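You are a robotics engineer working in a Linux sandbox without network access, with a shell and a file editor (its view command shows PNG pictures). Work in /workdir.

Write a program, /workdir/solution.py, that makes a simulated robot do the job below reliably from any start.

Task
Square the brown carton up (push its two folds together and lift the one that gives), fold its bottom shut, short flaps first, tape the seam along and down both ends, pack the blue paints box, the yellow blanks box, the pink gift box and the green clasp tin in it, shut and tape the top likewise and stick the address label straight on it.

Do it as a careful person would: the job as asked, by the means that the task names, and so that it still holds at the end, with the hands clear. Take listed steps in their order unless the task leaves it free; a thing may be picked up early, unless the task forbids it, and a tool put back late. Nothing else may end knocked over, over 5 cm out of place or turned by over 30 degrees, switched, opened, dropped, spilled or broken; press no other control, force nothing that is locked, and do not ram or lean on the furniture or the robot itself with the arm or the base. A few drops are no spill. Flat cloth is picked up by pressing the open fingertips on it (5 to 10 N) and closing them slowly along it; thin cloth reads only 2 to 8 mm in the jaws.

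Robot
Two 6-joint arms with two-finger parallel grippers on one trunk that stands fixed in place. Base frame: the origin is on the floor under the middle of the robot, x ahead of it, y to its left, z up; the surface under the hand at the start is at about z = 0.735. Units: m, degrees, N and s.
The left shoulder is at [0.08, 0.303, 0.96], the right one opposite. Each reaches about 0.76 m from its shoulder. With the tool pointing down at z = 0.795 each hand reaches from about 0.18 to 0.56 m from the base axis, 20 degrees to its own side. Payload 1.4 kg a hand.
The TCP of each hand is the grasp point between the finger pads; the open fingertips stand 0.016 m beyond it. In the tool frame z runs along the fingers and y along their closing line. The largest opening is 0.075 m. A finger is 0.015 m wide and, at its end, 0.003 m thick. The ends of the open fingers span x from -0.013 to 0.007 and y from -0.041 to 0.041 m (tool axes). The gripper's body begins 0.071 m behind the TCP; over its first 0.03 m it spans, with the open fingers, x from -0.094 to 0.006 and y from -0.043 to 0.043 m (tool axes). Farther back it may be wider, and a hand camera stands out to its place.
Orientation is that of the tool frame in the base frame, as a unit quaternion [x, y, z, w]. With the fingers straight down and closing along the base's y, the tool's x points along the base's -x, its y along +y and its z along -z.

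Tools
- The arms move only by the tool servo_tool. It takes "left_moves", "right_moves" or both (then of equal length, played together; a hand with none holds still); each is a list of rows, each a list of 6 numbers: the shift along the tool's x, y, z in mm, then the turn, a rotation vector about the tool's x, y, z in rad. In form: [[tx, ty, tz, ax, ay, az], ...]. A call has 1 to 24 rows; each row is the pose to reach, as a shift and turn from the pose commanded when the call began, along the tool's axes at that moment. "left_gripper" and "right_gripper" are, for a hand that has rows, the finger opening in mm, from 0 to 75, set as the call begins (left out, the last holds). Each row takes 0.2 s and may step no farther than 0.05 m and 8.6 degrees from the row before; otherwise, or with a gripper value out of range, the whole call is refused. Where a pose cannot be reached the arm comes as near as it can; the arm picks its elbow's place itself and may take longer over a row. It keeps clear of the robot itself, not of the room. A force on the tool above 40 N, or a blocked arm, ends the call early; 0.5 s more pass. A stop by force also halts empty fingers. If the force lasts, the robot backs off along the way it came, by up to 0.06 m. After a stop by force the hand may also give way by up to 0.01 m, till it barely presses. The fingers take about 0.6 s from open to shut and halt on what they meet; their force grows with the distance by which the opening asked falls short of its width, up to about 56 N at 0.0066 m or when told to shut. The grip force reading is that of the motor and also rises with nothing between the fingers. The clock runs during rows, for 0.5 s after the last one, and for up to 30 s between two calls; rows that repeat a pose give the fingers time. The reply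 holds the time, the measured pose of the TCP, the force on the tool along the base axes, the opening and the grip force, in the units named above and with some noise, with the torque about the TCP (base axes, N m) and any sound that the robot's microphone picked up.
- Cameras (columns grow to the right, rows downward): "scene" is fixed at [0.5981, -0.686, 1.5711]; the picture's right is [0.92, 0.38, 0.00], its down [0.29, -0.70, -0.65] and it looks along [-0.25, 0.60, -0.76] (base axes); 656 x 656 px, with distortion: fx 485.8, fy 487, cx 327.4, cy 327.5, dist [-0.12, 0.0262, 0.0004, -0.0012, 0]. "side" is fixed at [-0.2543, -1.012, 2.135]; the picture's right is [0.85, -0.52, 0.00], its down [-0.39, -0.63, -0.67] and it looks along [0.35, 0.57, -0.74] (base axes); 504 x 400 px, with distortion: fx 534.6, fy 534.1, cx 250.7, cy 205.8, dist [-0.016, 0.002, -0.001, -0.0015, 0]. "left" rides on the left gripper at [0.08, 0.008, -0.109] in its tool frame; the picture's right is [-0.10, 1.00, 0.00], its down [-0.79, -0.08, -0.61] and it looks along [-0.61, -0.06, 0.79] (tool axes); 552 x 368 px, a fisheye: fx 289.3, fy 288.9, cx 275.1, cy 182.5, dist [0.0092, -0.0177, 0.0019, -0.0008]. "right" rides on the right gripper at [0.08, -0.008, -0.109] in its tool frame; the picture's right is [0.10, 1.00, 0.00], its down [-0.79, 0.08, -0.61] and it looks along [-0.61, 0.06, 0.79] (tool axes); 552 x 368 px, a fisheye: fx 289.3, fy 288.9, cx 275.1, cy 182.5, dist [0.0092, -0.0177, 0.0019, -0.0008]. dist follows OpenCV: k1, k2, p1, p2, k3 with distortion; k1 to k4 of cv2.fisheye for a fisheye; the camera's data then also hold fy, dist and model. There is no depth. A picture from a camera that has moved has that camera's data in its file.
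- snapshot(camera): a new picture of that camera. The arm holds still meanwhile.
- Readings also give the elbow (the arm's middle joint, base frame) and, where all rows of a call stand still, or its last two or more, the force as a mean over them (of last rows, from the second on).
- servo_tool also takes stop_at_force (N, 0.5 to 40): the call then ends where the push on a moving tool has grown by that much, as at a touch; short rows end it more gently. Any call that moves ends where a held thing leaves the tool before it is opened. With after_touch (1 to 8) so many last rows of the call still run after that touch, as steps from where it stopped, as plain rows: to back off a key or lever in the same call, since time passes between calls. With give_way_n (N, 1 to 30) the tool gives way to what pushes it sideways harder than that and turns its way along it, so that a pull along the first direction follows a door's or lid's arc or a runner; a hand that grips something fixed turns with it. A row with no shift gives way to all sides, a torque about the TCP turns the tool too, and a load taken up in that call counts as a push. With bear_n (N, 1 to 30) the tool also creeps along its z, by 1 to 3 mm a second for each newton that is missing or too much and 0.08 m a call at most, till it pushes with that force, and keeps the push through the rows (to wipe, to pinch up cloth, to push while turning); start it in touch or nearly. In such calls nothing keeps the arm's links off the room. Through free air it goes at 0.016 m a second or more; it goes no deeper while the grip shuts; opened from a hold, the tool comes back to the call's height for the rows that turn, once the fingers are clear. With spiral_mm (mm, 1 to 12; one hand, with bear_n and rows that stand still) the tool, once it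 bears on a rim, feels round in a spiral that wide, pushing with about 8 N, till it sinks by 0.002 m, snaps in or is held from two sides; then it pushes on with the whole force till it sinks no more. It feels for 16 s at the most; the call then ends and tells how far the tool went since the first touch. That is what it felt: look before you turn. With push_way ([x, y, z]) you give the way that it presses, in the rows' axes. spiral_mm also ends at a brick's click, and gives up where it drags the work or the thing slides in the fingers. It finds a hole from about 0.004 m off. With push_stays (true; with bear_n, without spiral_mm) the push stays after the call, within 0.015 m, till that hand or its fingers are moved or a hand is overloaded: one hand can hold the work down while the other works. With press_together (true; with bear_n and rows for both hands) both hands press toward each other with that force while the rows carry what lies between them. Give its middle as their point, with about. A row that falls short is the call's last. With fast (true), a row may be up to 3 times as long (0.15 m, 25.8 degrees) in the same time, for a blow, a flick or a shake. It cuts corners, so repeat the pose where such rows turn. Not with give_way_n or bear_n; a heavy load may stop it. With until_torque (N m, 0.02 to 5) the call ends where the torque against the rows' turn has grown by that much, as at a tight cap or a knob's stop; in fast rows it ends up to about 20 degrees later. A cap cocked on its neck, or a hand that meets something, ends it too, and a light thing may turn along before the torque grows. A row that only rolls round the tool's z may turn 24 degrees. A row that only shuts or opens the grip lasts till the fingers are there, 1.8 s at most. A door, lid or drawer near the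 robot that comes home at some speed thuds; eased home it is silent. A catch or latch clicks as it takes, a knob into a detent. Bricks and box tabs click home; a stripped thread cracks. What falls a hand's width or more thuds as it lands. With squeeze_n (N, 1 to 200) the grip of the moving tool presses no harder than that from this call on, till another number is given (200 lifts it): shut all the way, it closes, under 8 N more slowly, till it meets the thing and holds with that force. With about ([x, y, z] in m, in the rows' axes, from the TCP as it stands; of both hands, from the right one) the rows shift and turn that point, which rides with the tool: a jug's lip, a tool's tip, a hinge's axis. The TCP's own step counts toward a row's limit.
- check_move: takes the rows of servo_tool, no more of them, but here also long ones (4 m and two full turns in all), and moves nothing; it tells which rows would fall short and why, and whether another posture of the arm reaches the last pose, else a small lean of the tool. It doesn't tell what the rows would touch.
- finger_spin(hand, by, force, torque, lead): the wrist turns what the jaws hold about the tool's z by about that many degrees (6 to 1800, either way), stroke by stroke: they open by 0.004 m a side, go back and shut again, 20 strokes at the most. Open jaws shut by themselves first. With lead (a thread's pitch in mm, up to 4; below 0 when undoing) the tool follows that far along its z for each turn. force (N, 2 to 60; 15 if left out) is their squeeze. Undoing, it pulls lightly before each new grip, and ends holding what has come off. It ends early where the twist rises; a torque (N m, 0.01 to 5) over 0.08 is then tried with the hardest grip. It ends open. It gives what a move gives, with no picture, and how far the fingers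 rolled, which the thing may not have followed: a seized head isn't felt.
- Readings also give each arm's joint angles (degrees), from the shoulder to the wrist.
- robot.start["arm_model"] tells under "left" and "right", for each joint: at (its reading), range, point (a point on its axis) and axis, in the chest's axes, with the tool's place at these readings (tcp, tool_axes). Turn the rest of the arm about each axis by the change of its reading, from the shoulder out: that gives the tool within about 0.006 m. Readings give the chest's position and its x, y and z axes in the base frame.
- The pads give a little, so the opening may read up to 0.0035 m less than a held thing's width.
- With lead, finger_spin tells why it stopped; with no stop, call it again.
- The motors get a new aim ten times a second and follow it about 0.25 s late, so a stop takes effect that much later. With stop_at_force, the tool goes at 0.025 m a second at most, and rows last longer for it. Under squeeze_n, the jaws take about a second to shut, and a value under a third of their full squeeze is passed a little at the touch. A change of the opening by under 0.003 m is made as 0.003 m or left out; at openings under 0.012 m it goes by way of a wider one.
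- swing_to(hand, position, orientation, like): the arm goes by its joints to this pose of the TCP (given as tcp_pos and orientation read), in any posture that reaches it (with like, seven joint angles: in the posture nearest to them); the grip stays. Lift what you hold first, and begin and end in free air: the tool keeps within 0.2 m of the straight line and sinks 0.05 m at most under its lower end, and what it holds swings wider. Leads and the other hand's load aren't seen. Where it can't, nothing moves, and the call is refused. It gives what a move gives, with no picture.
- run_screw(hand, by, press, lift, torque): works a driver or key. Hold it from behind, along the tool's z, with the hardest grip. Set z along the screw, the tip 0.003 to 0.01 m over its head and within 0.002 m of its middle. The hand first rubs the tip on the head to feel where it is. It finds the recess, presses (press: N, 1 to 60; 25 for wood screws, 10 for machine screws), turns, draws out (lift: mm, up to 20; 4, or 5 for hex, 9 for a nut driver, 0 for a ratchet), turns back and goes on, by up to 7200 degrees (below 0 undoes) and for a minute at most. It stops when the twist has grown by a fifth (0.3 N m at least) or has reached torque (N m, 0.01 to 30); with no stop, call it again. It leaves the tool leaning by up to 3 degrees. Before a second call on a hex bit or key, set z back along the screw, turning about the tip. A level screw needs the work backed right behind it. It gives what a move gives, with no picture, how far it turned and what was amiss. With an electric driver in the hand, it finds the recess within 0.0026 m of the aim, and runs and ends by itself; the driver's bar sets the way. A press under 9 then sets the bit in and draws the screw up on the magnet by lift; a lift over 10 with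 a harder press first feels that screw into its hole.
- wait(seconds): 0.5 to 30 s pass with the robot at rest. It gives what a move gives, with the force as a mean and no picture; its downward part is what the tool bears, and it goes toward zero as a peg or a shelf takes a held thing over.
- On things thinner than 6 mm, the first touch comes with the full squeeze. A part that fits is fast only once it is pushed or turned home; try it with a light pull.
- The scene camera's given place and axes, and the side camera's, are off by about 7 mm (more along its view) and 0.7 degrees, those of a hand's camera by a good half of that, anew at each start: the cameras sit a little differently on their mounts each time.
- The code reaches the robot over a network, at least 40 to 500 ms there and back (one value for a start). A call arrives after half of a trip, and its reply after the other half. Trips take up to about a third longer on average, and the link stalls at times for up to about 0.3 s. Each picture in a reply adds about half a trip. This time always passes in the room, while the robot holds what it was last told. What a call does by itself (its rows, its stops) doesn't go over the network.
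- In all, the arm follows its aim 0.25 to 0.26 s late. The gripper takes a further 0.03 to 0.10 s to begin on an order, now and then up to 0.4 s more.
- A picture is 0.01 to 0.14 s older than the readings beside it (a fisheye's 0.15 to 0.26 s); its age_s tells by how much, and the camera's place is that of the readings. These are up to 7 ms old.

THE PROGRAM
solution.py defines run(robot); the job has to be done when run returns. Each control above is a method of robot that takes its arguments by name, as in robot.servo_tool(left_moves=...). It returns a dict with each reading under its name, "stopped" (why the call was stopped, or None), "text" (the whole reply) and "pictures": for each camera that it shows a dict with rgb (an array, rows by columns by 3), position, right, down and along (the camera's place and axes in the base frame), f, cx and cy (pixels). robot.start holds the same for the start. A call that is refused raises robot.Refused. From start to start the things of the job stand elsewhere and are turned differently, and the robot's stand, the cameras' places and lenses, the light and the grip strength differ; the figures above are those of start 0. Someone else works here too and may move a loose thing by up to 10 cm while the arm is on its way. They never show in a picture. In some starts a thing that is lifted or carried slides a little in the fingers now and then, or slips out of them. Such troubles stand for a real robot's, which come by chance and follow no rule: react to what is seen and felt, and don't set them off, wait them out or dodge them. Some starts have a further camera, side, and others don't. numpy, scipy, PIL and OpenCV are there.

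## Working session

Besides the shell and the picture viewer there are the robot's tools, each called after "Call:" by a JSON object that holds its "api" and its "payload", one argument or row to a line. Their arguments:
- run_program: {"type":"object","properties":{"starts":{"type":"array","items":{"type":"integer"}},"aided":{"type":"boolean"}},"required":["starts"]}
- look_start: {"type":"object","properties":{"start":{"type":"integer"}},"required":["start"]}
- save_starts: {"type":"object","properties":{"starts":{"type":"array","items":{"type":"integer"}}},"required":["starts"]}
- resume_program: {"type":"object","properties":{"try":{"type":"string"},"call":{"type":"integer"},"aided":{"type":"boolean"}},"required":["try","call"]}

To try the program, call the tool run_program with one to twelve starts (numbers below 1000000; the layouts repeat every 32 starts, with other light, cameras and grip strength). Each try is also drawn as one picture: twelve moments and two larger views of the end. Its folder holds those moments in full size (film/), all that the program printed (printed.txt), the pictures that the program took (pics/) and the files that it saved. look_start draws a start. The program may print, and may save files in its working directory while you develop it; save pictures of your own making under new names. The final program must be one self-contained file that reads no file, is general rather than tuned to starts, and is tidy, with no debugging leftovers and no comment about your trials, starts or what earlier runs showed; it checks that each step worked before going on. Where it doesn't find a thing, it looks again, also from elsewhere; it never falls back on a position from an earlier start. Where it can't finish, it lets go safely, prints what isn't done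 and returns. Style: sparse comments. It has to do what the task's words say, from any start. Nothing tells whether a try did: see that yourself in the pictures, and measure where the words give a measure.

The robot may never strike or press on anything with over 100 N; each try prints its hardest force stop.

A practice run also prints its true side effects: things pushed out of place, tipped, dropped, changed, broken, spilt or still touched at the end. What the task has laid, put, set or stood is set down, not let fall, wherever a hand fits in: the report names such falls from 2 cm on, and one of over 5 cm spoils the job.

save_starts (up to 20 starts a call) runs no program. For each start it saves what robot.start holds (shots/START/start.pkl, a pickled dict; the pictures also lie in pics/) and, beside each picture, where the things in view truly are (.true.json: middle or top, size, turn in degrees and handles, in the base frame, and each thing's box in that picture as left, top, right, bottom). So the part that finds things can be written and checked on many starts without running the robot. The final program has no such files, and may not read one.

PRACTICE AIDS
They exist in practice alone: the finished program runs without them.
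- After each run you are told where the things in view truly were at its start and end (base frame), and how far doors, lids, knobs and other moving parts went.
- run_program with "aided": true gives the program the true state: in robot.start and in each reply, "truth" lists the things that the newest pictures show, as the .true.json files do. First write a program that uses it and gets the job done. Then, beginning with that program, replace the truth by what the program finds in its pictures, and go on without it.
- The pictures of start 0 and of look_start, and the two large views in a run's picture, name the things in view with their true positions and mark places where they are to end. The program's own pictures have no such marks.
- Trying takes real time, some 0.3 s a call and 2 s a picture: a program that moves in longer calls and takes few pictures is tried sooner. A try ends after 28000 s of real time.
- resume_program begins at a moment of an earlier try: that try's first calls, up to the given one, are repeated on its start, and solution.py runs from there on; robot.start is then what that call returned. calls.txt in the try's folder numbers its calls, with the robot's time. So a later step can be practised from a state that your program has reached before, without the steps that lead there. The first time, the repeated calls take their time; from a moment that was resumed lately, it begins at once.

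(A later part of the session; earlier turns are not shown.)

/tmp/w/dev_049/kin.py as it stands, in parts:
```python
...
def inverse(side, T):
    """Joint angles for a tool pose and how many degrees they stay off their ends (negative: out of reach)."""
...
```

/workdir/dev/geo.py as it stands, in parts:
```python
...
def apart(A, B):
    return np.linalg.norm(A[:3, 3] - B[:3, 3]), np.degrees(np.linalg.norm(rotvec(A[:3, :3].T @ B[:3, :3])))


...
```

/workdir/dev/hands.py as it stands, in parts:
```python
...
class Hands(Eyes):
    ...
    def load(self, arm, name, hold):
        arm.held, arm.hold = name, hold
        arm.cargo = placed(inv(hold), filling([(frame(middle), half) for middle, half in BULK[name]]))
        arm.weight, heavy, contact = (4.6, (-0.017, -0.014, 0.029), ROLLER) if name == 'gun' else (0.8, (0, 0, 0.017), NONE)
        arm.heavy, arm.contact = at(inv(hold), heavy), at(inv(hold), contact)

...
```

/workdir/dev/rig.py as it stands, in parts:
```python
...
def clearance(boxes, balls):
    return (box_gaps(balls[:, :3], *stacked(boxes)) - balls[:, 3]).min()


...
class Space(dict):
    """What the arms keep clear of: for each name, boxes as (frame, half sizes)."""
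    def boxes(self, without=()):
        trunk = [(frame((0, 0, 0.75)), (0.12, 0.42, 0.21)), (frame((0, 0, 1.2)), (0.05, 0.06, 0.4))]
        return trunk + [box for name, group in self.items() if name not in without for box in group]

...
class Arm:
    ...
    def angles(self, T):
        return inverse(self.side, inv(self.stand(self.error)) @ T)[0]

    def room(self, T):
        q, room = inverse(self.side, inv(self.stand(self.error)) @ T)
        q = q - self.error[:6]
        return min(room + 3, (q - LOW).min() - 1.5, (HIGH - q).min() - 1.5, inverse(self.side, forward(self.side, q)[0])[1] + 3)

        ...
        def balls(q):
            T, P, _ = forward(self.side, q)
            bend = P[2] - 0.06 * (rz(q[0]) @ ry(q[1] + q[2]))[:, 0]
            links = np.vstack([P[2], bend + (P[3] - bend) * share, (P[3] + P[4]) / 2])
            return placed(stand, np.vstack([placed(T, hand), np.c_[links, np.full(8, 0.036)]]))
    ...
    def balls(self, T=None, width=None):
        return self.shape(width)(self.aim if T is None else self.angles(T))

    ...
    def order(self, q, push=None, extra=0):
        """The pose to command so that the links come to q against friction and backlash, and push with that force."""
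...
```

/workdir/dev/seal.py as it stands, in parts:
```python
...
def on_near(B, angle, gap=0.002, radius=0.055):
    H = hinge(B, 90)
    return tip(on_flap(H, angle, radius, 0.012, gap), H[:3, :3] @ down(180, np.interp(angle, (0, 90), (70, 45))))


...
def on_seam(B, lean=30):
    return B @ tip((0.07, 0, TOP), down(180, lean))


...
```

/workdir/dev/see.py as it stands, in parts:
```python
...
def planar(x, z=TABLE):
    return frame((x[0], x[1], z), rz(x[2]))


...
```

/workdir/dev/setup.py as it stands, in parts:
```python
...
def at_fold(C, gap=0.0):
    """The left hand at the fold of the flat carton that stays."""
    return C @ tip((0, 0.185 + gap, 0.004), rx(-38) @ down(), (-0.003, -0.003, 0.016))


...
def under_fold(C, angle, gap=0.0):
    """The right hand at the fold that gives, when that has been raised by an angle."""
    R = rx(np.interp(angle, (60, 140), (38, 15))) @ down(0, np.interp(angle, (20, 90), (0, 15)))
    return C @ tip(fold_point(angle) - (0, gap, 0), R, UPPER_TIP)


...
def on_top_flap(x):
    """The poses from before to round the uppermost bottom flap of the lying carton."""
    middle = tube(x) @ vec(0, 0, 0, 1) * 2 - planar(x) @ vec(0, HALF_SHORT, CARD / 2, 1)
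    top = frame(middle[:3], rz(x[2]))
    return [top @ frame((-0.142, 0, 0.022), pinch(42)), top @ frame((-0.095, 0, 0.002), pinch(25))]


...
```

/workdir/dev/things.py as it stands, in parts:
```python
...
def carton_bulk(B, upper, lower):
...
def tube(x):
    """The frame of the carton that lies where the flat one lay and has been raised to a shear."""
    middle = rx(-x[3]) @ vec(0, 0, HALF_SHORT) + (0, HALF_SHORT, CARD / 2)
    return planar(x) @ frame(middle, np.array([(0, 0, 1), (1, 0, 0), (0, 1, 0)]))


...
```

```bash
cd /workdir; sed -n '/#####.*squar/,$p' runs/061_start37/log.txt | grep -v "^  File\|^    \|^$" | cut -c1-230 | head -70
```

```text
##### squaring the carton
125 saw flat [ 0.417 -0.094 27.303] 0.98/193 err [-6.1 -1.7 -0. ]
134 saw flat [ 0.422 -0.03  19.798] 0.99/170 err [-6.9 -2.5 -0.1]
135 carton [ 0.422 -0.029] [ 20. -87.   0.   0.   0.   0.] 0.99/137 shown 0.74 | C[0.403, 0.043, 0.737] y-70 t0
136 saw flat [ 0.422 -0.03  19.795] 0.99/170 err [-6.9 -2.5 -0.1]
140 touch l lag [ 1.  1. -0.] P [ 2. -6. -3.] r lag [0. 2. 1.] P [-2.  4. -2.] 
141 (14, np.float64(0.006), np.float64(0.002)) l lag [ 2. -1.  1.] P [  4. -13.  -2.] r lag [-1.  7.  3.] P [-4. 11.  2.] 
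142 (18, np.float64(0.01), np.float64(0.014)) l lag [ 2. -2.  1.] P [  6. -16.  -1.] r lag [-5.  8.  3.] P [-5. 15.  1.] 
143 (22, np.float64(0.015), np.float64(0.032)) l lag [ 3. -3.  2.] P [  7. -19.  -1.] r lag [-6. 12. 13.] P [-6. 19. -1.] 
144 25 l lag [ 2. -1.  1.] P [  4. -12.  -1.] r lag [-6.  8. 10.] P [-3. 11. -4.] 
145 45 l lag [ 3. -1. -0.] P [  3. -10.  -1.] r lag [-12.  22.  19.] P [-2.  7. -6.] 
146 65 l lag [ 6. -4.  0.] P [ 1. -4.  1.] r lag [-17.  26.  13.] P [-0.  2. -4.] 
147 85 l lag [ 8. -5. -0.] P [-0. -2.  2.] r lag [-15.  20.   3.] P [-0.  1. -2.] 
148 100 l lag [ 8. -5. -0.] P [-0. -1.  2.] r lag [-11.  10.  -3.] P [-0.  2. -3.] 
149 110 l lag [ 8. -5. -1.] P [-1.  0.  2.] r lag [-12.  -1. -11.] P [-0.  2. -2.] 
150 112 l lag [ 2. -0.  0.] P [-1.  1.  1.] r lag [-13.   1. -14.] P [-0.  1. -2.] 
151 125 l lag [-2. -1.  0.] P [-0.  1.  1.] r lag [-14. -12.  -9.] P [ 0.  4. -4.] 
152 140 l lag [-1. -1.  1.] P [-0.  1.  0.] r lag [ 10. -19.  14.] P [  0.   9. -14.] 
153 120 l lag [-1. -1.  1.] P [-0.  1.  0.] r lag [ -6.  -3. -10.] P [-0.  0.  0.] 
154 95 l lag [-1. -0.  1.] P [ 0.  0. -0.] r lag [ 1. -3. -3.] P [-0.  0.  0.] 
158 carton [ 0.377 -0.06 ] [ 2. -1.  0.  0.  0.  0.] 0.96/127 shown 0.58 | C[0.377, 0.017, 0.737] y-88 t0 bwk=92.9 lw=87.1
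162 pinch r lag [ 2. -5.  2.] P [-0.  1. -1.] 
!! square_up () the flap is not pinched
Traceback (most recent call last):
rig.Failure: the flap is not pinched
168 carton [ 0.399 -0.097] [ 4. -2.  0.  0.  0.  0.] 0.98/138 shown 0.62 | C[0.396, -0.021, 0.737] y-86 t0 bwk=92.9 lw=87.1 rw=87.1
172 pinch r lag [ 5. -4. 10.] P [-1.  1. -3.] 
!! square_up () the right hand cannot reach there
/dev/hands.py", line 22, in attempt
rig.Failure: the right hand cannot reach there
181 carton [ 0.464 -0.139] [ 20. -20.   0.   0.   0.   0.] 0.22/32 shown 0.81 | C[0.524, -0.186, 0.861] y114 t90 bbfk=-4.8 bwk=97.9 lw=82.1
!! square_up () the carton is not as it should be
Traceback (most recent call last):
rig.Failure: the carton is not as it should be
184 carton [ 0.461 -0.133] [ 19. -21.   0.   0.   0.   0.] 0.17/31 shown 0.84 | C[0.524, -0.186, 0.861] y114 t90
!! square_up () the carton is not as it should be
Traceback (most recent call last):
rig.Failure: the carton is not as it should be
Traceback (most recent call last):
rig.Failure: the carton is not as it should be
During handling of the above exception, another exception occurred:
Traceback (most recent call last):
rig.Failure: the carton is not as it should be
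real time 432
```

```bash
cd /workdir; sed -n 126,160p dev/job.py; grep -h -B1 -A1 "blocked" runs/0{08,16,18,28,36,38,44,46,50}_start10/log.txt | cut -c1-220 | head -50; grep "^1[67][0-9] " runs/061_start37/trace.txt | cut -c1-220
```

```text
def shut_short(g,B,limit):
    L,R=g.arms; HS={L:hinge(B,'+x'),R:hinge(B,'-x')}
    def short(a,gap=.003,r=None):
        o={}
        for k in g.arms:
            b=min(a,limit) if k is R else a
            o[k]=on_flap(HS[k],b,r or np.interp(b,(45,120,150),(.06,.05,.058)),.025,np.interp(b,(130,150,172),(25,8,-10)),5*(k is R),k.side,gap)
        return o
    P=short(0,.025); g.travel({k:k.within(up(P[k],.03)) for k in g.arms},left_gripper=0,right_gripper=0); g.move({k:k.within(P[k]) for k in g.arms}); g.settle(L,R)
    for aa,F in (((0,15,30,45),2),((60,75,90),2.5),((105,120,135),3),((150,),4.5),((172,),4.5)):
        Q=[short(a) for a in aa]; a=aa[-1]
        g.move({k:[k.within(q[k],0) for q in Q] for k in g.arms},step=.01,push={L:-F*normal(HS[L],a),R:-F*normal(HS[R],min(a,limit))*(1+.3*(a>limit))}); note(g,a,L,R); snap(g)
    g.move(short(110,r=.05),step=.015,push={L:O,R:O}); g.move({a:a.within(T) for a,T in short(80,.085,.03).items()}); snap(g)
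def shut_long(g,look):
    L,R=g.arms; B=look(g); H={R:hinge(B,'+y'),L:hinge(B,'-y')}; Y=B[:3,1]; g.space['carton']=carton_boxes(B,(70,70,0,0))
    def near(a,gap=.002,r=.06): return tip(arc(H[R],a,r,.012,gap),H[R][:3,:3]@down(180,np.interp(a,(0,90),(70,45))))
    def far(a,tw,w=0,gap=0,r=.05,lean=55): return tip(arc(H[L],a,r,.068,gap),B[:3,:3]@rx(-tw)@down(180,lean),(-.003,w/2,.016))
    press=lambda z:B@tip((-.065,.02,z),down(0,45))
    g.travel({L:up(far(0,0),.06),R:press(.11)},left_gripper=50,right_gripper=0); g.settle(L,R)
    g.move({L:far(0,0),R:press(.042)},step=.012,push={R:-UP*2}); g.move({L:L.goal},rows=3,left_gripper=0); note(g,'pinch',L,R); snap(g)
    g.move({L:[far(b,b+3) for b in range(10,51,10)]+[far(38,38)]},step=.008,swing=5,push={L:-UP*3}); note(g,'twist',L,R); snap(g)
    g.move({R:press(.075)@frame((0,0,-.07))},push={R:O}); g.space['carton']=carton_boxes(B,(90,90,0,38))
    why(g,{R:near(0,.025)},right=.07); g.travel({R:near(0,.025)},right_gripper=70); snap(g); g.move({R:near(0)},step=.008)
    for F in (4,6,8,10):
        g.move({R:near(18),L:L.goal},rows=2,push={R:-Y*F-UP,L:Y*F-UP*2}); note(g,F,L,R); snap(g)
        if ((L.pose-L.goal)[:3,3]-(R.pose-R.goal)[:3,3])@Y>.003: break
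    for a in (40,65,90):
        f=-normal(H[R],a)*3; g.move({R:near(a,r=.055),L:L.goal},step=.008,push={R:f,L:-Y*(f@Y)-UP}); note(g,a,L,R); snap(g)
    g.move({R:R.goal,L:L.goal},rows=2,push={R:-UP*12,L:O}); L.contact=vec(-.003,.025,.016)
    g.move({L:far(35,0,.05,.002,.057)},swing=5,left_gripper=50); B=look(g); H[L]=hinge(B,'-y')
    for a,F in ((55,4),(72,6.5),(90,8.5)):
        g.move({L:far(a,0,.05,.002,.06)},step=.008,push={L:-normal(H[L],a)*F}); note(g,a,L,R); snap(g)
    L.contact=TIP; B=look(g); hold=lambda lean:tip(at(B,(.07,0,.053)),B[:3,:3]@down(180,lean))
    g.move({L:hold(55)},rows=3,push={L:-UP*12}); g.move({R:R.goal,L:hold(50)},rows=3,push={L:-UP*16,R:O})
    g.move({R:shifted(R.goal,(-.02,-.10,.06))}); g.move({L:hold(30)},rows=3,push={L:-UP*16}); note(g,'hold',L); snap(g); g.space['carton']=carton_boxes(B,SHUT,SHUT)
  [5] servo_tool stopped in row 10 (right hand): the arm was blocked; the commanded pose is now the measured one ['stops so far: 1', 'stopped in row 10 (right hand): the arm was blocked; the commanded pose is now the mea
  [6] wait None ['stops so far: 1']
--
  [12] servo_tool None ['stops so far: 1']
  [13] servo_tool stopped in row 10 (right hand): the arm was blocked (hand on something outside); the commanded pose is now the measured one ['stops so far: 2', 'stopped in row 10 (right hand): the arm was blocked (hand
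  [14] wait None ['stops so far: 2']
--
38 moved roller [0.489 0.032 0.762] F [3.7 1.4 1.3] P [-0.4  0.4 -6.7] M [0.33, 0.34, 0.04]
  [40] servo_tool stopped in row 4 (right hand): the arm was blocked; the commanded pose is now the measured one []
40 lifted roller [0.458 0.042 0.763] F [-0.1  1.1 -0.8] P [ 0.2  0.1 -4.7] M [0.05, 0.0, 0.01]
--
39  C[0.417, 0.121, 0.737] y-87 t0 bbfk=0 bwk=178 fbf=0 ftf=0 in[0.372, 0.119, 0.813] y-87 lbf=0 ltf=0.3 lw=2
  [40] servo_tool stopped in row 4 (right hand): the arm was blocked; the commanded pose is now the measured one []
41 lifted roller [0.381 0.171 0.797] F [ 2.7  4.4 -5.6] P [-0.2  0.  -0.7] M [0.13, 0.17, 0.04]
--
== checkpoint 86 
  [87] servo_tool stopped in row 2 (left hand): the arm was blocked (hand on something outside); the commanded pose is now the measured one []
89  C[0.538, 0.05, 0.861] y141 t90 bbfk=-1.6 btfk=-4.5 bwk=90.4 fbf=1.5 ftf=1.6 in[0.489, -0.009, 0.906] y141 lbf=75.1 lw=89.6 rbf=86.4 rtf=-0 rw=89.6
--
107  C[0.504, 0.038, 0.861] y118 t90 bbfk=90.5 btfk=2.7 bwk=88.3 fbf=90.5 lbf=95.4 lw=91.6 rbf=95.2 rw=91.7
  [108] servo_tool stopped in row 3 (left hand): the arm was blocked (hand on something outside); the commanded pose is now the measured one []
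109 hold l miss [ 6. -3.  6.] dq [ 0.   0.  -0.1 -2.  -0.1  0. ] F [-0.7  0.5  4. ] P [-1.2  1.1 -0.2] w 0.0396
--
L in box [ 0.061 -0.005  0.058]
  [110] servo_tool stopped in row 3 (left hand): the arm was blocked (hand on something outside); the commanded pose is now the measured one []
111 hold l miss [ 7. -5.  8.] dq [ 0.  -0.1 -0.1 -2.6 -0.3 -0.1] F [ 0.4 -0.6  3.6] P [-1.   0.7 -0.8] w 0.05
--
143 top roller [ 36.  38. -36.] P [ 0.6 -0.9 -0.4]
  [144] servo_tool stopped in row 6 (right hand): the arm was blocked; the commanded pose is now the measured one []
145 tilt roller [48.  4. -7.] P [-0.7  2.1 -0.3]
--
grasp [-59. -23. -12.] (np.float64(0.009633778547458493), np.float64(1.8828228921413643))
  [207] servo_tool stopped in row 2 (right hand): the arm was blocked; the commanded pose is now the measured one []
207 near roller [-137.    0.  -43.] P [ 0.3  0.7 -4.2]
--
== checkpoint 232 
  [236] servo_tool stopped in row 3 (left hand): the arm was blocked (hand on something outside); the commanded pose is now the measured one []
238 clasp l miss [ 19. -13.  93.] P [ 13.4 -11.3 -24. ] r miss [21. -5.  5.] P [-8.   7.2 -2.3]
239  C[0.386, -0.069, 0.861] y-47 t90 bbfk=90 bwk=88.6 fbf=90.5 lbf=94.3 lw=91.4 rbf=95 rw=91.4
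  [240] servo_tool stopped in row 12 (left hand): the arm was blocked (hand on something outside); the commanded pose is now the measured one []
240 roll l miss [0. 0. 0.] P [ 0.1 -0.3  0. ] r miss [0. 0. 0.] P [ 0.3  0.2 -0.4]
--
== checkpoint 247 
  [248] servo_tool stopped in row 15 (left hand): the arm was blocked (hand on something outside); the commanded pose is now the measured one []
  [249] servo_tool stopped in row 7 (left hand): the arm was blocked (hand on something outside); the commanded pose is now the measured one []
  [250] servo_tool stopped in row 18 (left hand): the arm was blocked; the commanded pose is now the measured one []
251 clasp l miss [ 30. -50. 130.] P [ -0.7  -2.4 -17.4] r miss [ 1. -5. -5.] P [-4.2  6.5 -0.3]
252  C[0.402, -0.039, 0.858] y-60 t89 bbfk=90.2 btfk=4.3 bwk=88.6 fbf=90.5 ftf=-20.4 lbf=94.2 lw=91.4 rbf=95.1 rtf=2.6 rw=91.5
  [253] servo_tool stopped in row 12 (left hand): the arm was blocked (hand on something outside); the commanded pose is now the measured one []
253 roll l miss [0. 0. 0.] P [-0.9  1.1  0.7] r miss [0. 0. 0.] P [ 0.1  0.1 -0.2]
160 160 travel/send/send r 21 ok q [ 83.   6. 129.  15. -41. -27.] dq [-0.  -0.8 -0.4 -1.6 -2.6 -0.8] push [0. 0. 0.] P [ 0.   0.5 -3.6] F [0.4 0.7 5.7] w 0.0646
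161 161 square_up/stand_up/move r 4 ok q [ 80.  16. 140. -23. -52. -46.] dq [ 0.5 -1.2 -0.9 -2.5 -1.1  0. ] push [0. 0. 0.] P [ 1.9 -0.2 -3.9] F [-0.6  1.9  5.4] w 0.0646
162 162 square_up/stand_up/move r 5 ok q [ 80.  12. 138. -17. -52. -46.] dq [-0.1  0.   0.4 -0.3 -1.2 -1.1] push [0. 0. 0.] P [-0.1  0.9 -0.9] F [-0.2 -0.3 -3. ] w 0.0
163 163 attempt/withdraw/move l 3 ok q [  0. -12. 101.  78.  -0.  -0.] dq [-0.2 -0.2 -0.4  0.2  0.2 -0. ] push [0. 0. 0.] P [ 0.3  0.1 -1.7] F [-0.3  0.5 -2.1] w 0.03
164 164 attempt/withdraw/move r 3 ok q [ 80.  12. 138. -17. -52. -46.] dq [-0.1 -0.4 -0.   0.1 -1.4 -1.1] push [0. 0. 0.] P [ 0.1  1.  -1.4] F [ 0.1 -0.6 -2.2] w 0.03
165 165 attempt/withdraw/move r 4 ok q [ 86.   1. 135.   3. -56. -38.] dq [ 0.2  0.1  0.2 -1.4  0.2 -0.2] push [0. 0. 0.] P [-0.  -1.  -0.3] F [ 1.4 -0.7 -2.1] w 0.03
167 167 travel/send/send r 20 ok q [-110.  -12.  101.   78.    0.    0.] dq [ 0.4 -0.4 -0.1 -0.1 -0.6  0.3] push [0. 0. 0.] P [-0.2 -0.2 -1.4] F [ 0.7 -0.5 -2.3] w 0.03
166 167 see_tube/stand_aside/travel r 40 ok q [-110.  -12.  101.   78.    0.    0.] dq [ 0.4 -0.4 -0.1 -0.1 -0.6  0.3] push [0. 0. 0.] P [-0.2 -0.2 -1.4] F [ 0.7 -0.5 -2.3] w 0.03
170 170 travel/send/send r 21 ok q [ 78.  -3. 140.   9. -37. -35.] dq [ 0.1  0.2  0.  -0.1  0.2  0.2] push [0. 0. 0.] P [ 0.3 -0.3  0.3] F [ 0.1 -0.1  1.1] w 0.065
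169 170 square_up/stand_up/travel r 40 ok q [ 78.  -3. 140.   9. -37. -35.] dq [ 0.1  0.2  0.  -0.1  0.2  0.2] push [0. 0. 0.] P [ 0.3 -0.3  0.3] F [ 0.1 -0.1  1.1] w 0.065
171 171 square_up/stand_up/move r 4 ok q [ 74.  10. 150. -33. -47. -53.] dq [0.3 0.5 0.2 2.3 0.5 1. ] push [0. 0. 0.] P [2.1 0.9 1.2] F [-0.9  1.1  1.4] w 0.065
172 172 square_up/stand_up/move r 5 ok q [ 74.   5. 149. -27. -46. -53.] dq [-0.3 -0.1  0.1 -2.  -2.5 -1.4] push [0. 0. 0.] P [-0.7  1.2 -2.6] F [ 0.3  0.2 -1.8] w 0.0027
174 174 move/send/send r 18 ok q [ 44.  21.  76.  80. -17. 113.] dq [ 0.   0.5  0.5  0.2  0.3 -2.4] push [0. 0. 0.] P [ 0.1 -0.2  2.3] F [-3.4 -3.9 -3.7] w 0.0027
173 174 square_up/stand_up/move r 36 ok q [ 44.  21.  76.  80. -17. 113.] dq [ 0.   0.5  0.5  0.2  0.3 -2.4] push [0. 0. 0.] P [ 0.1 -0.2  2.3] F [-3.4 -3.9 -3.7] w 0.0027
175 175 square_up/stand_up/move r 4 ok q [ 43.  25.  78.  78. -15. 112.] dq [ 0.   0.2  0.3  0.2  0.1 -0.4] push [0. 0. 0.] P [ 0.1 -0.   1.2] F [-0.6  1.   1.4] w 0.0027
176 176 square_up/stand_up/grip r 3 ok q [ 43.  25.  78.  78. -15. 112.] dq [ 0.   0.2  0.3 -0.4  0.2 -0.4] push [0. 0. 0.] P [-0.2 -0.4  1.4] F [-0.7 -0.6  0.8] w 0.0395
177 177 attempt/withdraw/move l 3 ok q [  0. -12. 101.  78.   0.  -0.] dq [-0.4 -0.3 -0.9  0.4  0.3  0.1] push [0. 0. 0.] P [ 0.5  0.2 -3.3] F [-0.8 -0.4 -2.3] w 0.0422
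178 178 attempt/withdraw/move r 3 ok q [ 43.  25.  78.  78. -15. 112.] dq [ 0.   0.3  0.4 -0.4  0.2 -0.4] push [0. 0. 0.] P [-0.2 -0.4  1.8] F [-0.9  0.5  0.6] w 0.0517
179 180 see_tube/stand_aside/travel r 32 ok q [-110.  -12.  101.   78.   -0.    0.] dq [-0.2 -0.5  0.5 -0.7 -0.1  0.5] push [0. 0. 0.] P [ 0.4  0.1 -0.6] F [-0.9 -2.4  2.8] w 0.0517
```

```bash
cd /workdir; cat > /tmp/t1.py <<'E'
import sys,pickle; sys.path.insert(0,'/workdir/dev')
from work import *
import harness
g=pickle.load(open('runs/061_start58/ck/191.pkl','rb'))
B=g.box; L,R=g.arms
def dev(arm,T,F):
    q=arm.angles(T); arm.aim=q; arm.way=np.zeros(6); a=arm.order(q,NONE); b=arm.order(q,F)
    return np.round(np.multiply(apart(a,b),(1000,1)),1), (inverse(arm.side,b)[0]-inverse(arm.side,a)[0]).round(1)
for lean,f in ((55,8.5),(55,12),(50,16),(40,16),(30,16),(30,14),(20,16),(10,16)):
    print(lean,f,dev(L,on_seam(B,lean),-f*UP), L.room(on_seam(B,lean)))
print('near',dev(R,on_near(B,90),-12*UP))
C=planar(g.squaring); Y=C[:3,1]
L.contact=vec(-0.003,-0.003,0.016); R.contact=UPPER_TIP
for f in (22,28): print(f,dev(L,at_fold(C),-f*Y-2*UP),dev(R,under_fold(C,2),f*Y))
E
python3 /tmp/t1.py; grep -h "(2[68]," runs/0[56]*/log.txt | cut -c1-150 | head
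```

```text
55 8.5 (array([58.1, 12. ]), array([-0. ,  2.4,  2.2,  7. ,  2.9,  0. ])) 46.981780727937775
55 12 (array([81.6, 17. ]), array([-0. ,  3.4,  3.1,  9.9,  4.1,  0. ])) 46.981780727937775
50 16 (array([103.2,  21.6]), array([ 0. ,  4.6,  4.2, 12.2,  5.2,  0. ])) 50.776430732427684
40 16 (array([90.4, 18.8]), array([-0. ,  4.7,  4. ,  9.7,  4.2,  0. ])) 56.67802958115805
30 16 (array([74.6, 15.5]), array([0. , 4.7, 3.7, 6.9, 2.8, 0. ])) 42.6155494920989
30 14 (array([65.6, 13.5]), array([-0. ,  4.1,  3.2,  6. ,  2.4,  0. ])) 42.6155494920989
20 16 (array([58.6, 11.7]), array([0. , 4.7, 3.3, 3.7, 1.2, 0. ])) 28.89133985226986
10 16 (array([46.7,  7.8]), array([ 0. ,  4.7,  2.9,  0.2, -0.3,  0. ])) 14.681912704358908
near (array([87.6, 17. ]), array([ 0. ,  3.7,  3.3, 10. ,  1.3, -0. ]))
22 (array([80.9, 16.9]), array([ -6. ,   0.4,  -0.1,  -1.7, -16.3,  -3.8])) (array([86.8, 18.4]), array([ 5.9,  0.2,  0.3,  1.5, 17.7,  4.1]))
28 (array([103.2,  21.9]), array([ -7.7,   0.3,  -0.1,  -2. , -21.1,  -4.9])) (array([109.2,  23.5]), array([ 7.5,  0.2,  0.4,  1.9, 22.5,  5.2]))
153 (26, np.float64(0.017), np.float64(0.035)) l lag [ 0. -9.  2.] P [  4. -21.   1.] r lag [15. 15. 11.] P [-4. 23. -4.] C[0.441, -0.033, 0.737] y-77
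```

```bash
cd /workdir; ls runs/061_start37/film runs/061_start37/snaps | tr '\n' ' '; sed -n 155,172p runs/061_start37/calls.txt; cat tools/mont.py; cat tools/dry.py tools/oracle_more.py; grep "^1[45][0-9] " runs/061_start37/trace.txt | cut -c1-200 | tail -12
```

```text
runs/061_start37/film: 00_0s.png 01_19s.png 02_61s.png 03_88s.png 04_116s.png 05_146s.png 06_168s.png 07_203s.png 08_248s.png 09_273s.png 10_369s.png 11_377s.png  runs/061_start37/snaps: 0003_scene.pkl 0003_scene.png 0004_scene.pkl 0004_scene.png 0007_left.pkl 0007_left.png 0010_left.pkl 0010_left.png 0014_left.pkl 0014_left.png 0018_left.pkl 0018_left.png 0021_left.pkl 0021_left.png 0024_left.pkl 0024_left.png 0027_left.pkl 0027_left.png 0031_left.pkl 0031_left.png 0034_left.pkl 0034_left.png 0039_right.pkl 0039_right.png 0042_right.pkl 0042_right.png 0046_right.pkl 0046_right.png 0050_right.pkl 0050_right.png 0054_right.pkl 0054_right.png 0057_right.pkl 0057_right.png 0060_right.pkl 0060_right.png 0063_right.pkl 0063_right.png 0066_right.pkl 0066_right.png 0069_scene.pkl 0069_scene.png 0070_scene.pkl 0070_scene.png 0073_left.pkl 0073_left.png 0076_left.pkl 0076_left.png 0079_left.pkl 0079_left.png 0080_scene.pkl 0080_scene.png 0081_scene.pkl 0081_scene.png 0082_scene.pkl 0082_scene.png 0083_scene.pkl 0083_scene.png 0086_left.pkl 0086_left.png 0102_left.pkl 0102_left.png 0106_right.pkl 0106_right.png 0123_right.pkl 0123_right.png 0125_scene.pkl 0125_scene.png 0134_scene.pkl 0134_scene.png 0135_scene.pkl 0135_scene.png 0136_scene.pkl 0136_scene.png 0158_scene.pkl 0158_scene.png 0168_scene.pkl 0168_scene.png 0181_scene.pkl 0181_scene.png 0184_scene.pkl 0184_scene.png 155 293.9 s servo_tool
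156 297.4 s servo_tool
157 300.9 s servo_tool
158 301.2 s snapshot
159 307.0 s servo_tool
160 312.2 s servo_tool
161 313.8 s servo_tool
162 315.6 s servo_tool
163 317.3 s servo_tool
164 319.3 s servo_tool
165 320.9 s servo_tool
166 325.7 s servo_tool
167 330.5 s servo_tool
168 330.8 s snapshot
169 336.7 s servo_tool
170 341.7 s servo_tool
171 343.3 s servo_tool
172 345.1 s servo_tool
import sys, cv2, numpy as np
def montage(files, out, cols=4, scale=1.0, crop=None, labels=None):
    ims=[]
    for i,f in enumerate(files):
        im=cv2.imread(f) if isinstance(f,str) else f
        if im is None: continue
        if crop: im=im[crop[1]:crop[3],crop[0]:crop[2]]
        im=cv2.resize(im,None,fx=scale,fy=scale,interpolation=cv2.INTER_CUBIC if scale>1 else cv2.INTER_AREA)
        lab = labels[i] if labels else (f[-28:] if isinstance(f,str) else str(i))
        cv2.putText(im,lab,(3,12),cv2.FONT_HERSHEY_SIMPLEX,0.4,(0,255,255),1)
        ims.append(im)
    h=max(i.shape[0] for i in ims); w=max(i.shape[1] for i in ims)
    rows=(len(ims)+cols-1)//cols
    M=np.zeros((rows*h,cols*w,3),np.uint8)
    for k,im in enumerate(ims):
        r,c=divmod(k,cols); M[r*h:r*h+im.shape[0],c*w:c*w+im.shape[1]]=im
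    cv2.imwrite(out,M)
if __name__=='__main__':
    import argparse
    a=argparse.ArgumentParser(); a.add_argument('out'); a.add_argument('files',nargs='+'); a.add_argument('-c',type=int,default=4); a.add_argument('-s',type=float,default=1.0); a.add_argument('-r',type=int,nargs=4,default=None)
    x=a.parse_args(); montage(x.files,x.out,x.c,x.s,x.r)
"""kinematic dry run with ideal tracking and an oracle for the eyes: dry.py module Class 'statements' [layouts]"""
import sys,os,importlib; sys.path.insert(0,'/workdir/dev'); os.makedirs('/tmp/dry',exist_ok=True); os.chdir('/tmp/dry')
from vt import *
import harness,traceback
M=importlib.import_module(sys.argv[1]); globals().update({k:v for k,v in vars(M).items() if not k.startswith('__')})
LAY=pickle.load(open('/workdir/dev/layouts.pkl','rb'))
class Dry:
    class Refused(Exception): pass
    def __init__(s,n): s.start=start(n); s.n=0; s.rows=0; s.w={}; s.low={}
    def reading(s):
        r=dict(stopped=None,text='heard: rip, snap')
        for a in s.g.arms:
            q=a.aim; T=forward(a.side,q)[0]; n=a.name
            r.update({n+'_tcp_pos':T[:3,3],n+'_orientation':Rot.from_matrix(T[:3,:3]).as_quat(),n+'_joint angles':[-a.side*q[0],q[1],0,q[2],q[3],90+a.side*q[4],-a.side*q[5]],n+'_grip_width':s.w.get(n,.07),n+'_ft_force':(0,0,0)})
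        return r
    def servo_tool(s,**k):
        s.n+=1; s.rows+=2.5+max(len(k.get(n+'_moves',())) for n in ('left','right'))
        who='/'.join([x.name for x in traceback.extract_stack() if x.name not in ('<module>','attempt','send','move','travel','settle','bear','grip','servo_tool','call','<genexpr>','<listcomp>')][-1:])
        for a in s.g.arms:
            if a.name+'_gripper' in k: s.w[a.name]=max(k[a.name+'_gripper']/1000,s.g.expect)
            if a.name+'_moves' in k:
                b=a.balls(); fixed=[x for n in ('wall','board','label') for x in s.g.space[n]]
                for what,gap,lim in (('fixed',clearance(fixed,b),0.004),('trunk',clearance(Space().boxes(),b),-.012),('arm',arm_gap(b,s.g.other(a).balls()),-.01),('room',a.room(a.goal)/1000,-.001)):
                    if gap<lim: key=f'{who}:{a.name[0]}:{what}'; s.low[key]=min(s.low.get(key,1),round(gap*1000))
        return s.reading()
    def wait(s,**k): return s.reading()
    def peek(s): return ''
    def gun(s,*a): return ''
class Oracle(getattr(M,sys.argv[2])):
    expect=.002
    def look(s,name): return None
    def refit(s,name,pics,x,shift): return x
    def note_down(s,name,x,*a): return True
    def search(s,*a): pass
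    def check_on(s,*a): pass
    def withdraw(s,arms): s.robot.low['FAIL '+' '.join(traceback.format_exc().split('\n')[-2].split()[1:])+'@'+'/'.join(f.name for f in traceback.extract_tb(sys.exc_info()[2])[1:3])]=1
    def take(s,arm,name,hold):
        s.expect=M.GRIP_WIDTH[name]-.001
        try: super().take(arm,name,hold)
        finally: s.expect=.002
    def watch(s,shape,x,*a,**k): return np.array(x,float)
    def see_tube(s):
        x=np.r_[s.seen['flat'],0,M.OPEN]; s.space['flat']=carton_bulk(tube(x),OPEN,OPEN); s.stand_aside(filling(s.space['flat'])[:,:3],s.arms); return x
    def __getattr__(s,n): raise AttributeError(n)
exec(open('/workdir/tools/oracle_more.py').read())
for n in map(int,sys.argv[4:]) if sys.argv[4:] else range(32):
    d=Dry(n); g=d.g=Oracle(d); seen,space,g.near,g.right,g.left=LAY[n]; g.seen=dict(seen); g.space.update(space); t=time.time(); err=''
    for a in g.arms: a.error=a.error*0; a.aim=vec(0,-12,101,78,0,0)
    for a in g.arms: a.note(d.reading()); a.rebase()
    try: exec(sys.argv[3])
    except Exception: err=traceback.format_exc()[-(700 if sys.argv[4:] else 0):] if sys.argv[4:] else 'EXC '+traceback.format_exc().split('\n')[-2]+'@'+'/'.join(f.name for f in traceback.extract_tb(sys.exc_info()[2])[2:5])
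    print(n,'%ds/%ds'%(d.rows*.2,time.time()-t),*[f'{k}={v}' for k,v in d.low.items()],err,flush=True)
def _tube(s):
    x=np.r_[s.seen['flat'],0 if getattr(s.__dict__.get('robot'),'raised',0) else -88,M.OPEN]; s.robot.raised=1
    s.space['flat']=carton_bulk(tube(x),OPEN,OPEN); s.stand_aside(filling(s.space['flat'])[:,:3],s.arms); return x
Oracle.see_tube=_tube
def _flaps(s):
    s.stand_aside(filling(s.space['carton'])[:,:3],s.arms); return s.box
Oracle.see_flaps=_flaps
def _posture(s):
    k=s.robot.__dict__.setdefault('posture',[180,-90,0]); roll=k.pop(0); x=np.r_[s.box[:2,3],heading(s.box[:3,0])]
    if roll==-90: x[:2]+=(rz(x[2])@vec(0,-.006,0))[:2]
    s.stand_aside(filling(s.space['carton'])[:,:3],s.arms)
    s.place_carton(planar(x)@frame(M.POSTURES[roll]*UP,rx(roll)),OPEN,SHUT); return roll,x
Oracle.see_posture=_posture
Oracle.push_folds=lambda s,C:s.bear({a:-2*UP for a in s.arms})
Arm.pressing=property(lambda a:a.push*2)
_plain=Oracle.peer
Arm.touch=property(lambda a:at(a.pose,a.contact)+(a.push*(1,1,0)*.004 if a.held=='gun' and np.linalg.norm(a.push)>3 else 0))
152 152 square_up/raise_fold/move l 3 ok q [ 12.   8. 129.  37. -38.  -9.] dq [-0.1 -0.6  0.4 -0.2  0.  -0.3] push [ 0. -0. -0.] P [-0.1  0.5  0.4] F [ 0.9 -1.4 -2.9] w 0.0
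152 152 square_up/raise_fold/move r 3 ok q [41. 38. 86. 37.  9. 24.] dq [-1.7 -1.8 -0.8  3.3 -2.1 -1.4] push [-0.6  1.8 -6.3] P [  0.2   9.  -13.9] F [ -2.7 -10.7  14. ] w 0.0076
153 153 square_up/raise_fold/move l 4 ok q [ 12.   8. 129.  37. -38.  -9.] dq [-0.1 -0.6  0.4 -0.2  0.  -0.3] push [ 0. -0. -0.] P [-0.1  0.5  0.4] F [-0.1 -1.1 -1.8] w 0.0
153 153 square_up/raise_fold/move r 4 ok q [33. 32. 89. 39. 17. 19.] dq [ 0.4  0.9  0.4  0.7 -0.7  0.2] push [-0.4  1.1 -2.7] P [-0.1  0.2  0.4] F [4.9 2.4 0.2] w 0.008
154 154 square_up/raise_fold/move l 5 ok q [ 12.   8. 129.  37. -38.  -9.] dq [-0.  -0.7  0.4 -0.2  0.  -0.3] push [ 0. -0. -0.] P [ 0.   0.  -0.1] F [-0.5 -1.2 -1.9] w 0.0
154 154 square_up/raise_fold/move r 5 ok q [22. 30. 91. 42. 27. 10.] dq [-0.2  0.1  0.3 -0.2 -0.6  0.1] push [-0.  0. -0.] P [-0.3  0.4  0.3] F [ 3.   1.4 -0.9] w 0.008
155 155 square_up/raise_fold/move r 2 ok q [16. 29. 85. 52. 29.  4.] dq [-0.2 -0.2 -0.8 -0.6 -0.3  0.3] push [-0.  0. -0.] P [-0.5  0.7 -1.4] F [-0.6 -0.5 -1.5] w 0.008
157 157 travel/send/send l 13 ok q [ -0. -12. 101.  78.   0.  -0.] dq [ 0.1 -0.1 -0.1 -0.3 -0.2 -0.2] push [0. 0. 0.] P [-0.1  0.  -0.6] F [-0.1  1.1 -2.4] w 0.0
157 157 travel/send/send r 13 ok q [-110.  -12.  101.   78.   -0.    0.] dq [-0.  -0.3  0.1  0.   0.1 -0.2] push [0. 0. 0.] P [-0.  -0.2 -0.8] F [-0.6 -1.   3.4] w 0.008
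156 157 see_tube/stand_aside/travel l 26 ok q [ -0. -12. 101.  78.   0.  -0.] dq [ 0.1 -0.1 -0.1 -0.3 -0.2 -0.2] push [0. 0. 0.] P [-0.1  0.  -0.6] F [-0.1  1.1 -2.4] w 0.0
156 157 see_tube/stand_aside/travel r 26 ok q [-110.  -12.  101.   78.   -0.    0.] dq [-0.  -0.3  0.1  0.   0.1 -0.2] push [0. 0. 0.] P [-0.  -0.2 -0.8] F [-0.6 -1.   3.4] w 0.008
159 160 square_up/stand_up/travel r 42 ok q [ 83.   6. 129.  15. -41. -27.] dq [-0.  -0.8 -0.4 -1.6 -2.6 -0.8] push [0. 0. 0.] P [ 0.   0.5 -3.6] F [0.4 0.7 5.7] w 0.0646
```

```bash
cd /workdir; python3 tools/mont.py /tmp/m.png runs/061_start37/snaps/0136_scene.png runs/061_start37/snaps/0158_scene.png runs/061_start37/snaps/0168_scene.png -c 3 -r 120 60 520 440; cat > /tmp/t2.py <<'E'
import sys,pickle,glob; sys.path.insert(0,'/workdir/dev')
from work import *
f=sorted(glob.glob('runs/061_start37/ck/*.pkl'),key=lambda s:int(s.split('/')[-1][:-4]))[-1]; print(f)
g=pickle.load(open(f,'rb')); R=g.R; print(g.squaring,g.near)
for x in ([.377,-.06,2,-1],[.399,-.097,4,-2],[.422,-.03,20,0],[.42,-.02,3,0]):
  x=np.r_[x,OPEN]
  for T in on_top_flap(x):
    b=R.balls(T,.065); print(x[:3],R.angles(T).round(),round(R.room(T)),'trunk',round(clearance(Space().boxes(),b),3),'carton',round(clearance(carton_bulk(tube(x),OPEN,OPEN),b),3))
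E
python3 /tmp/t2.py
```

```text
runs/061_start37/ck/123.pkl
[ 0.415 -0.02  20.   ] 0.18000000000000008
[ 0.377 -0.06   2.   ] [ 83.   6. 129.  15. -41. -26.] 44 trunk -0.008 carton 0.028
[ 0.377 -0.06   2.   ] [ 80.  17. 139. -22. -53. -45.] 34 trunk -0.033 carton 0.017
[ 0.399 -0.097  4.   ] [ 77.  -4. 140.   8. -37. -35.] 32 trunk 0.01 carton 0.028
[ 0.399 -0.097  4.   ] [ 74.  10. 151. -34. -46. -53.] 22 trunk -0.023 carton 0.017
[ 0.422 -0.03  20.   ] [ 73.  -5. 144.  -3. -24. -53.] 29 trunk 0.012 carton 0.028
[ 0.422 -0.03  20.   ] [ 70.  13. 151. -46. -30. -67.] 21 trunk -0.016 carton 0.017
[ 0.42 -0.02  3.  ] [ 77.  15. 120.  11. -37. -34.] 49 trunk 0.028 carton 0.028
[ 0.42 -0.02  3.  ] [ 74.  24. 128. -24. -48. -52.] 39 trunk -0.016 carton 0.017
```

View /tmp/m.png

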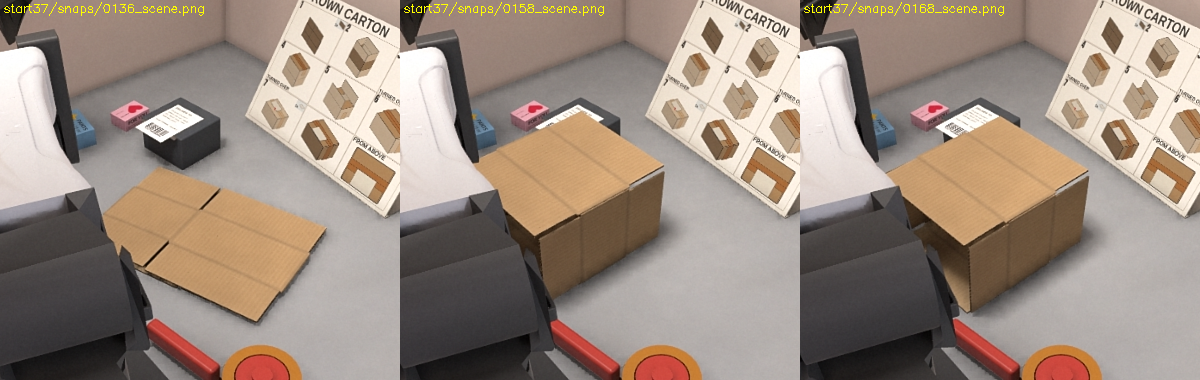

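```bash
cd /workdir; grep "^  \[" runs/061_start37/log.txt | cut -c1-300 | tail -12; for s in 58 61 42; do grep -h "stand_up" runs/061_start$s/trace.txt | cut -c1-200 | head -4; grep -B2 "pinch r" runs/061_start$s/log.txt | cut -c1-160; done
```

```text
161 161 square_up/stand_up/travel r 19 ok q [ 77.  22. 110.  18. -41. -28.] dq [ 0.1  0.   0.1  1.1  1.2 -0.1] push [0. 0. 0.] P [0.9 0.3 0.8] F [0.4 0.1 1.3] w 0.0653
162 162 square_up/stand_up/move r 4 ok q [ 74.  29. 119. -16. -52. -46.] dq [-0.1  0.4  0.3  1.8  0.8  1. ] push [0. 0. 0.] P [0.  0.6 2.1] F [0.2 0.8 1.6] w 0.0653
163 163 square_up/stand_up/move r 5 ok q [ 74.  26. 118. -12. -52. -46.] dq [-0.4 -0.3 -0.1 -1.2 -2.7 -1.4] push [0. 0. 0.] P [-0.8  1.1 -2.6] F [ 1.  -0.4 -2.9] w 0.0026
164 165 square_up/stand_up/move r 36 ok q [ 44.  22.  75.  80. -17. 113.] dq [-0.1  0.5  0.2  0.4  0.4 -1.9] push [0. 0. 0.] P [0.2 0.1 1.5] F [-2.6 -3.9 -3.1] w 0.0026
157 95 l lag [-0. -0.  2.] P [-0.  0.  0.] r lag [-0.  0.  2.] P [ 0.  1. -1.] 
160 carton [ 0.418 -0.012] [-3. -3.  0.  0.  0.  0.] 0.98/178 shown 0.99 | C[0.422, 0.062, 0.737] y-93 t0 bwk=93.9 lw=86.1 rw=86.1
163 pinch r lag [ 6. -6. 11.] P [-1.  1. -3.] 
145 145 square_up/stand_up/travel r 22 ok q [ 74.  18. 115.  14. -39. -31.] dq [-0.   0.1  0.2  0.3  0.5  0.1] push [0. 0. 0.] P [ 0.  -0.   0.6] F [-0.3 -3.6  0.2] w 0.0651
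146 146 square_up/stand_up/move r 4 ok q [ 71.  27. 124. -21. -50. -49.] dq [-0.1  0.1  0.2  2.4  1.   1.2] push [0. 0. 0.] P [0.1 0.6 2.3] F [0.2 0.9 0.6] w 0.0651
147 147 square_up/stand_up/move r 5 ok q [ 71.  24. 123. -16. -50. -49.] dq [-0.4 -0.3  0.3 -1.5 -2.8 -1.5] push [0. 0. 0.] P [-0.5  1.4 -2.6] F [ 0.2  0.3 -3. ] w 0.0026
148 149 square_up/stand_up/move r 36 ok q [ 43.  23.  73.  80. -17. 112.] dq [-0.1  0.4  0.5  0.6  0.4 -0.8] push [0. 0. 0.] P [0.2 0.1 2.1] F [-2.3 -5.1 -2.9] w 0.0026
141 95 l lag [1. 2. 0.] P [ 0. -1. -1.] r lag [ 1. -0.  0.] P [ 0.  0. -0.] 
144 carton [ 0.427 -0.034] [-3. -3.  0.  0.  0.  0.] 0.98/186 shown 0.99 | C[0.44, 0.042, 0.737] y-93 t0 bwk=94.2 lw=85.8 rw=85.8
147 pinch r lag [ 5. -7. 10.] P [-1.  1. -3.] 
125 125 square_up/stand_up/travel r 20 ok q [ 76.  21. 110.  19. -40. -28.] dq [-0.  -0.   0.2  0.3  0.9 -0. ] push [0. 0. 0.] P [-0.2 -0.2  1. ] F [-0.2 -5.5 -0.3] w 0.065
126 126 square_up/stand_up/move r 4 ok q [ 73.  29. 119. -15. -52. -46.] dq [-0.1  0.2 -0.1  2.4  0.8  1.1] push [0. 0. 0.] P [0.3 0.7 2. ] F [0.  0.8 2.5] w 0.065
127 127 square_up/stand_up/move r 5 ok q [ 73.  26. 118. -11. -52. -46.] dq [-0.3  0.1 -0.2 -1.1 -2.8 -1.3] push [0. 0. 0.] P [-0.4  1.2 -2.6] F [ 0.9 -0.5 -3.4] w 0.0028
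128 129 square_up/stand_up/move r 36 ok q [ 45.  23.  73.  81. -16. 113.] dq [-0.1  0.6 -0.   0.6  0.4 -1.7] push [0. 0. 0.] P [0.3 0.2 1.2] F [-3.7 -5.6 -5. ] w 0.0026
121 95 l lag [-0.  1.  1.] P [ 0. -1. -1.] r lag [-0. -1. -0.] P [-0. -0.  0.] 
124 carton [ 0.425 -0.021] [-4. -4.  0.  0.  0.  0.] 0.97/157 shown 0.99 | C[0.436, 0.056, 0.737] y-94 t0 bwk=94.5 lw=85.5 rw=85.5
127 pinch r lag [ 6. -5.  9.] P [-0.  1. -3.] 
```

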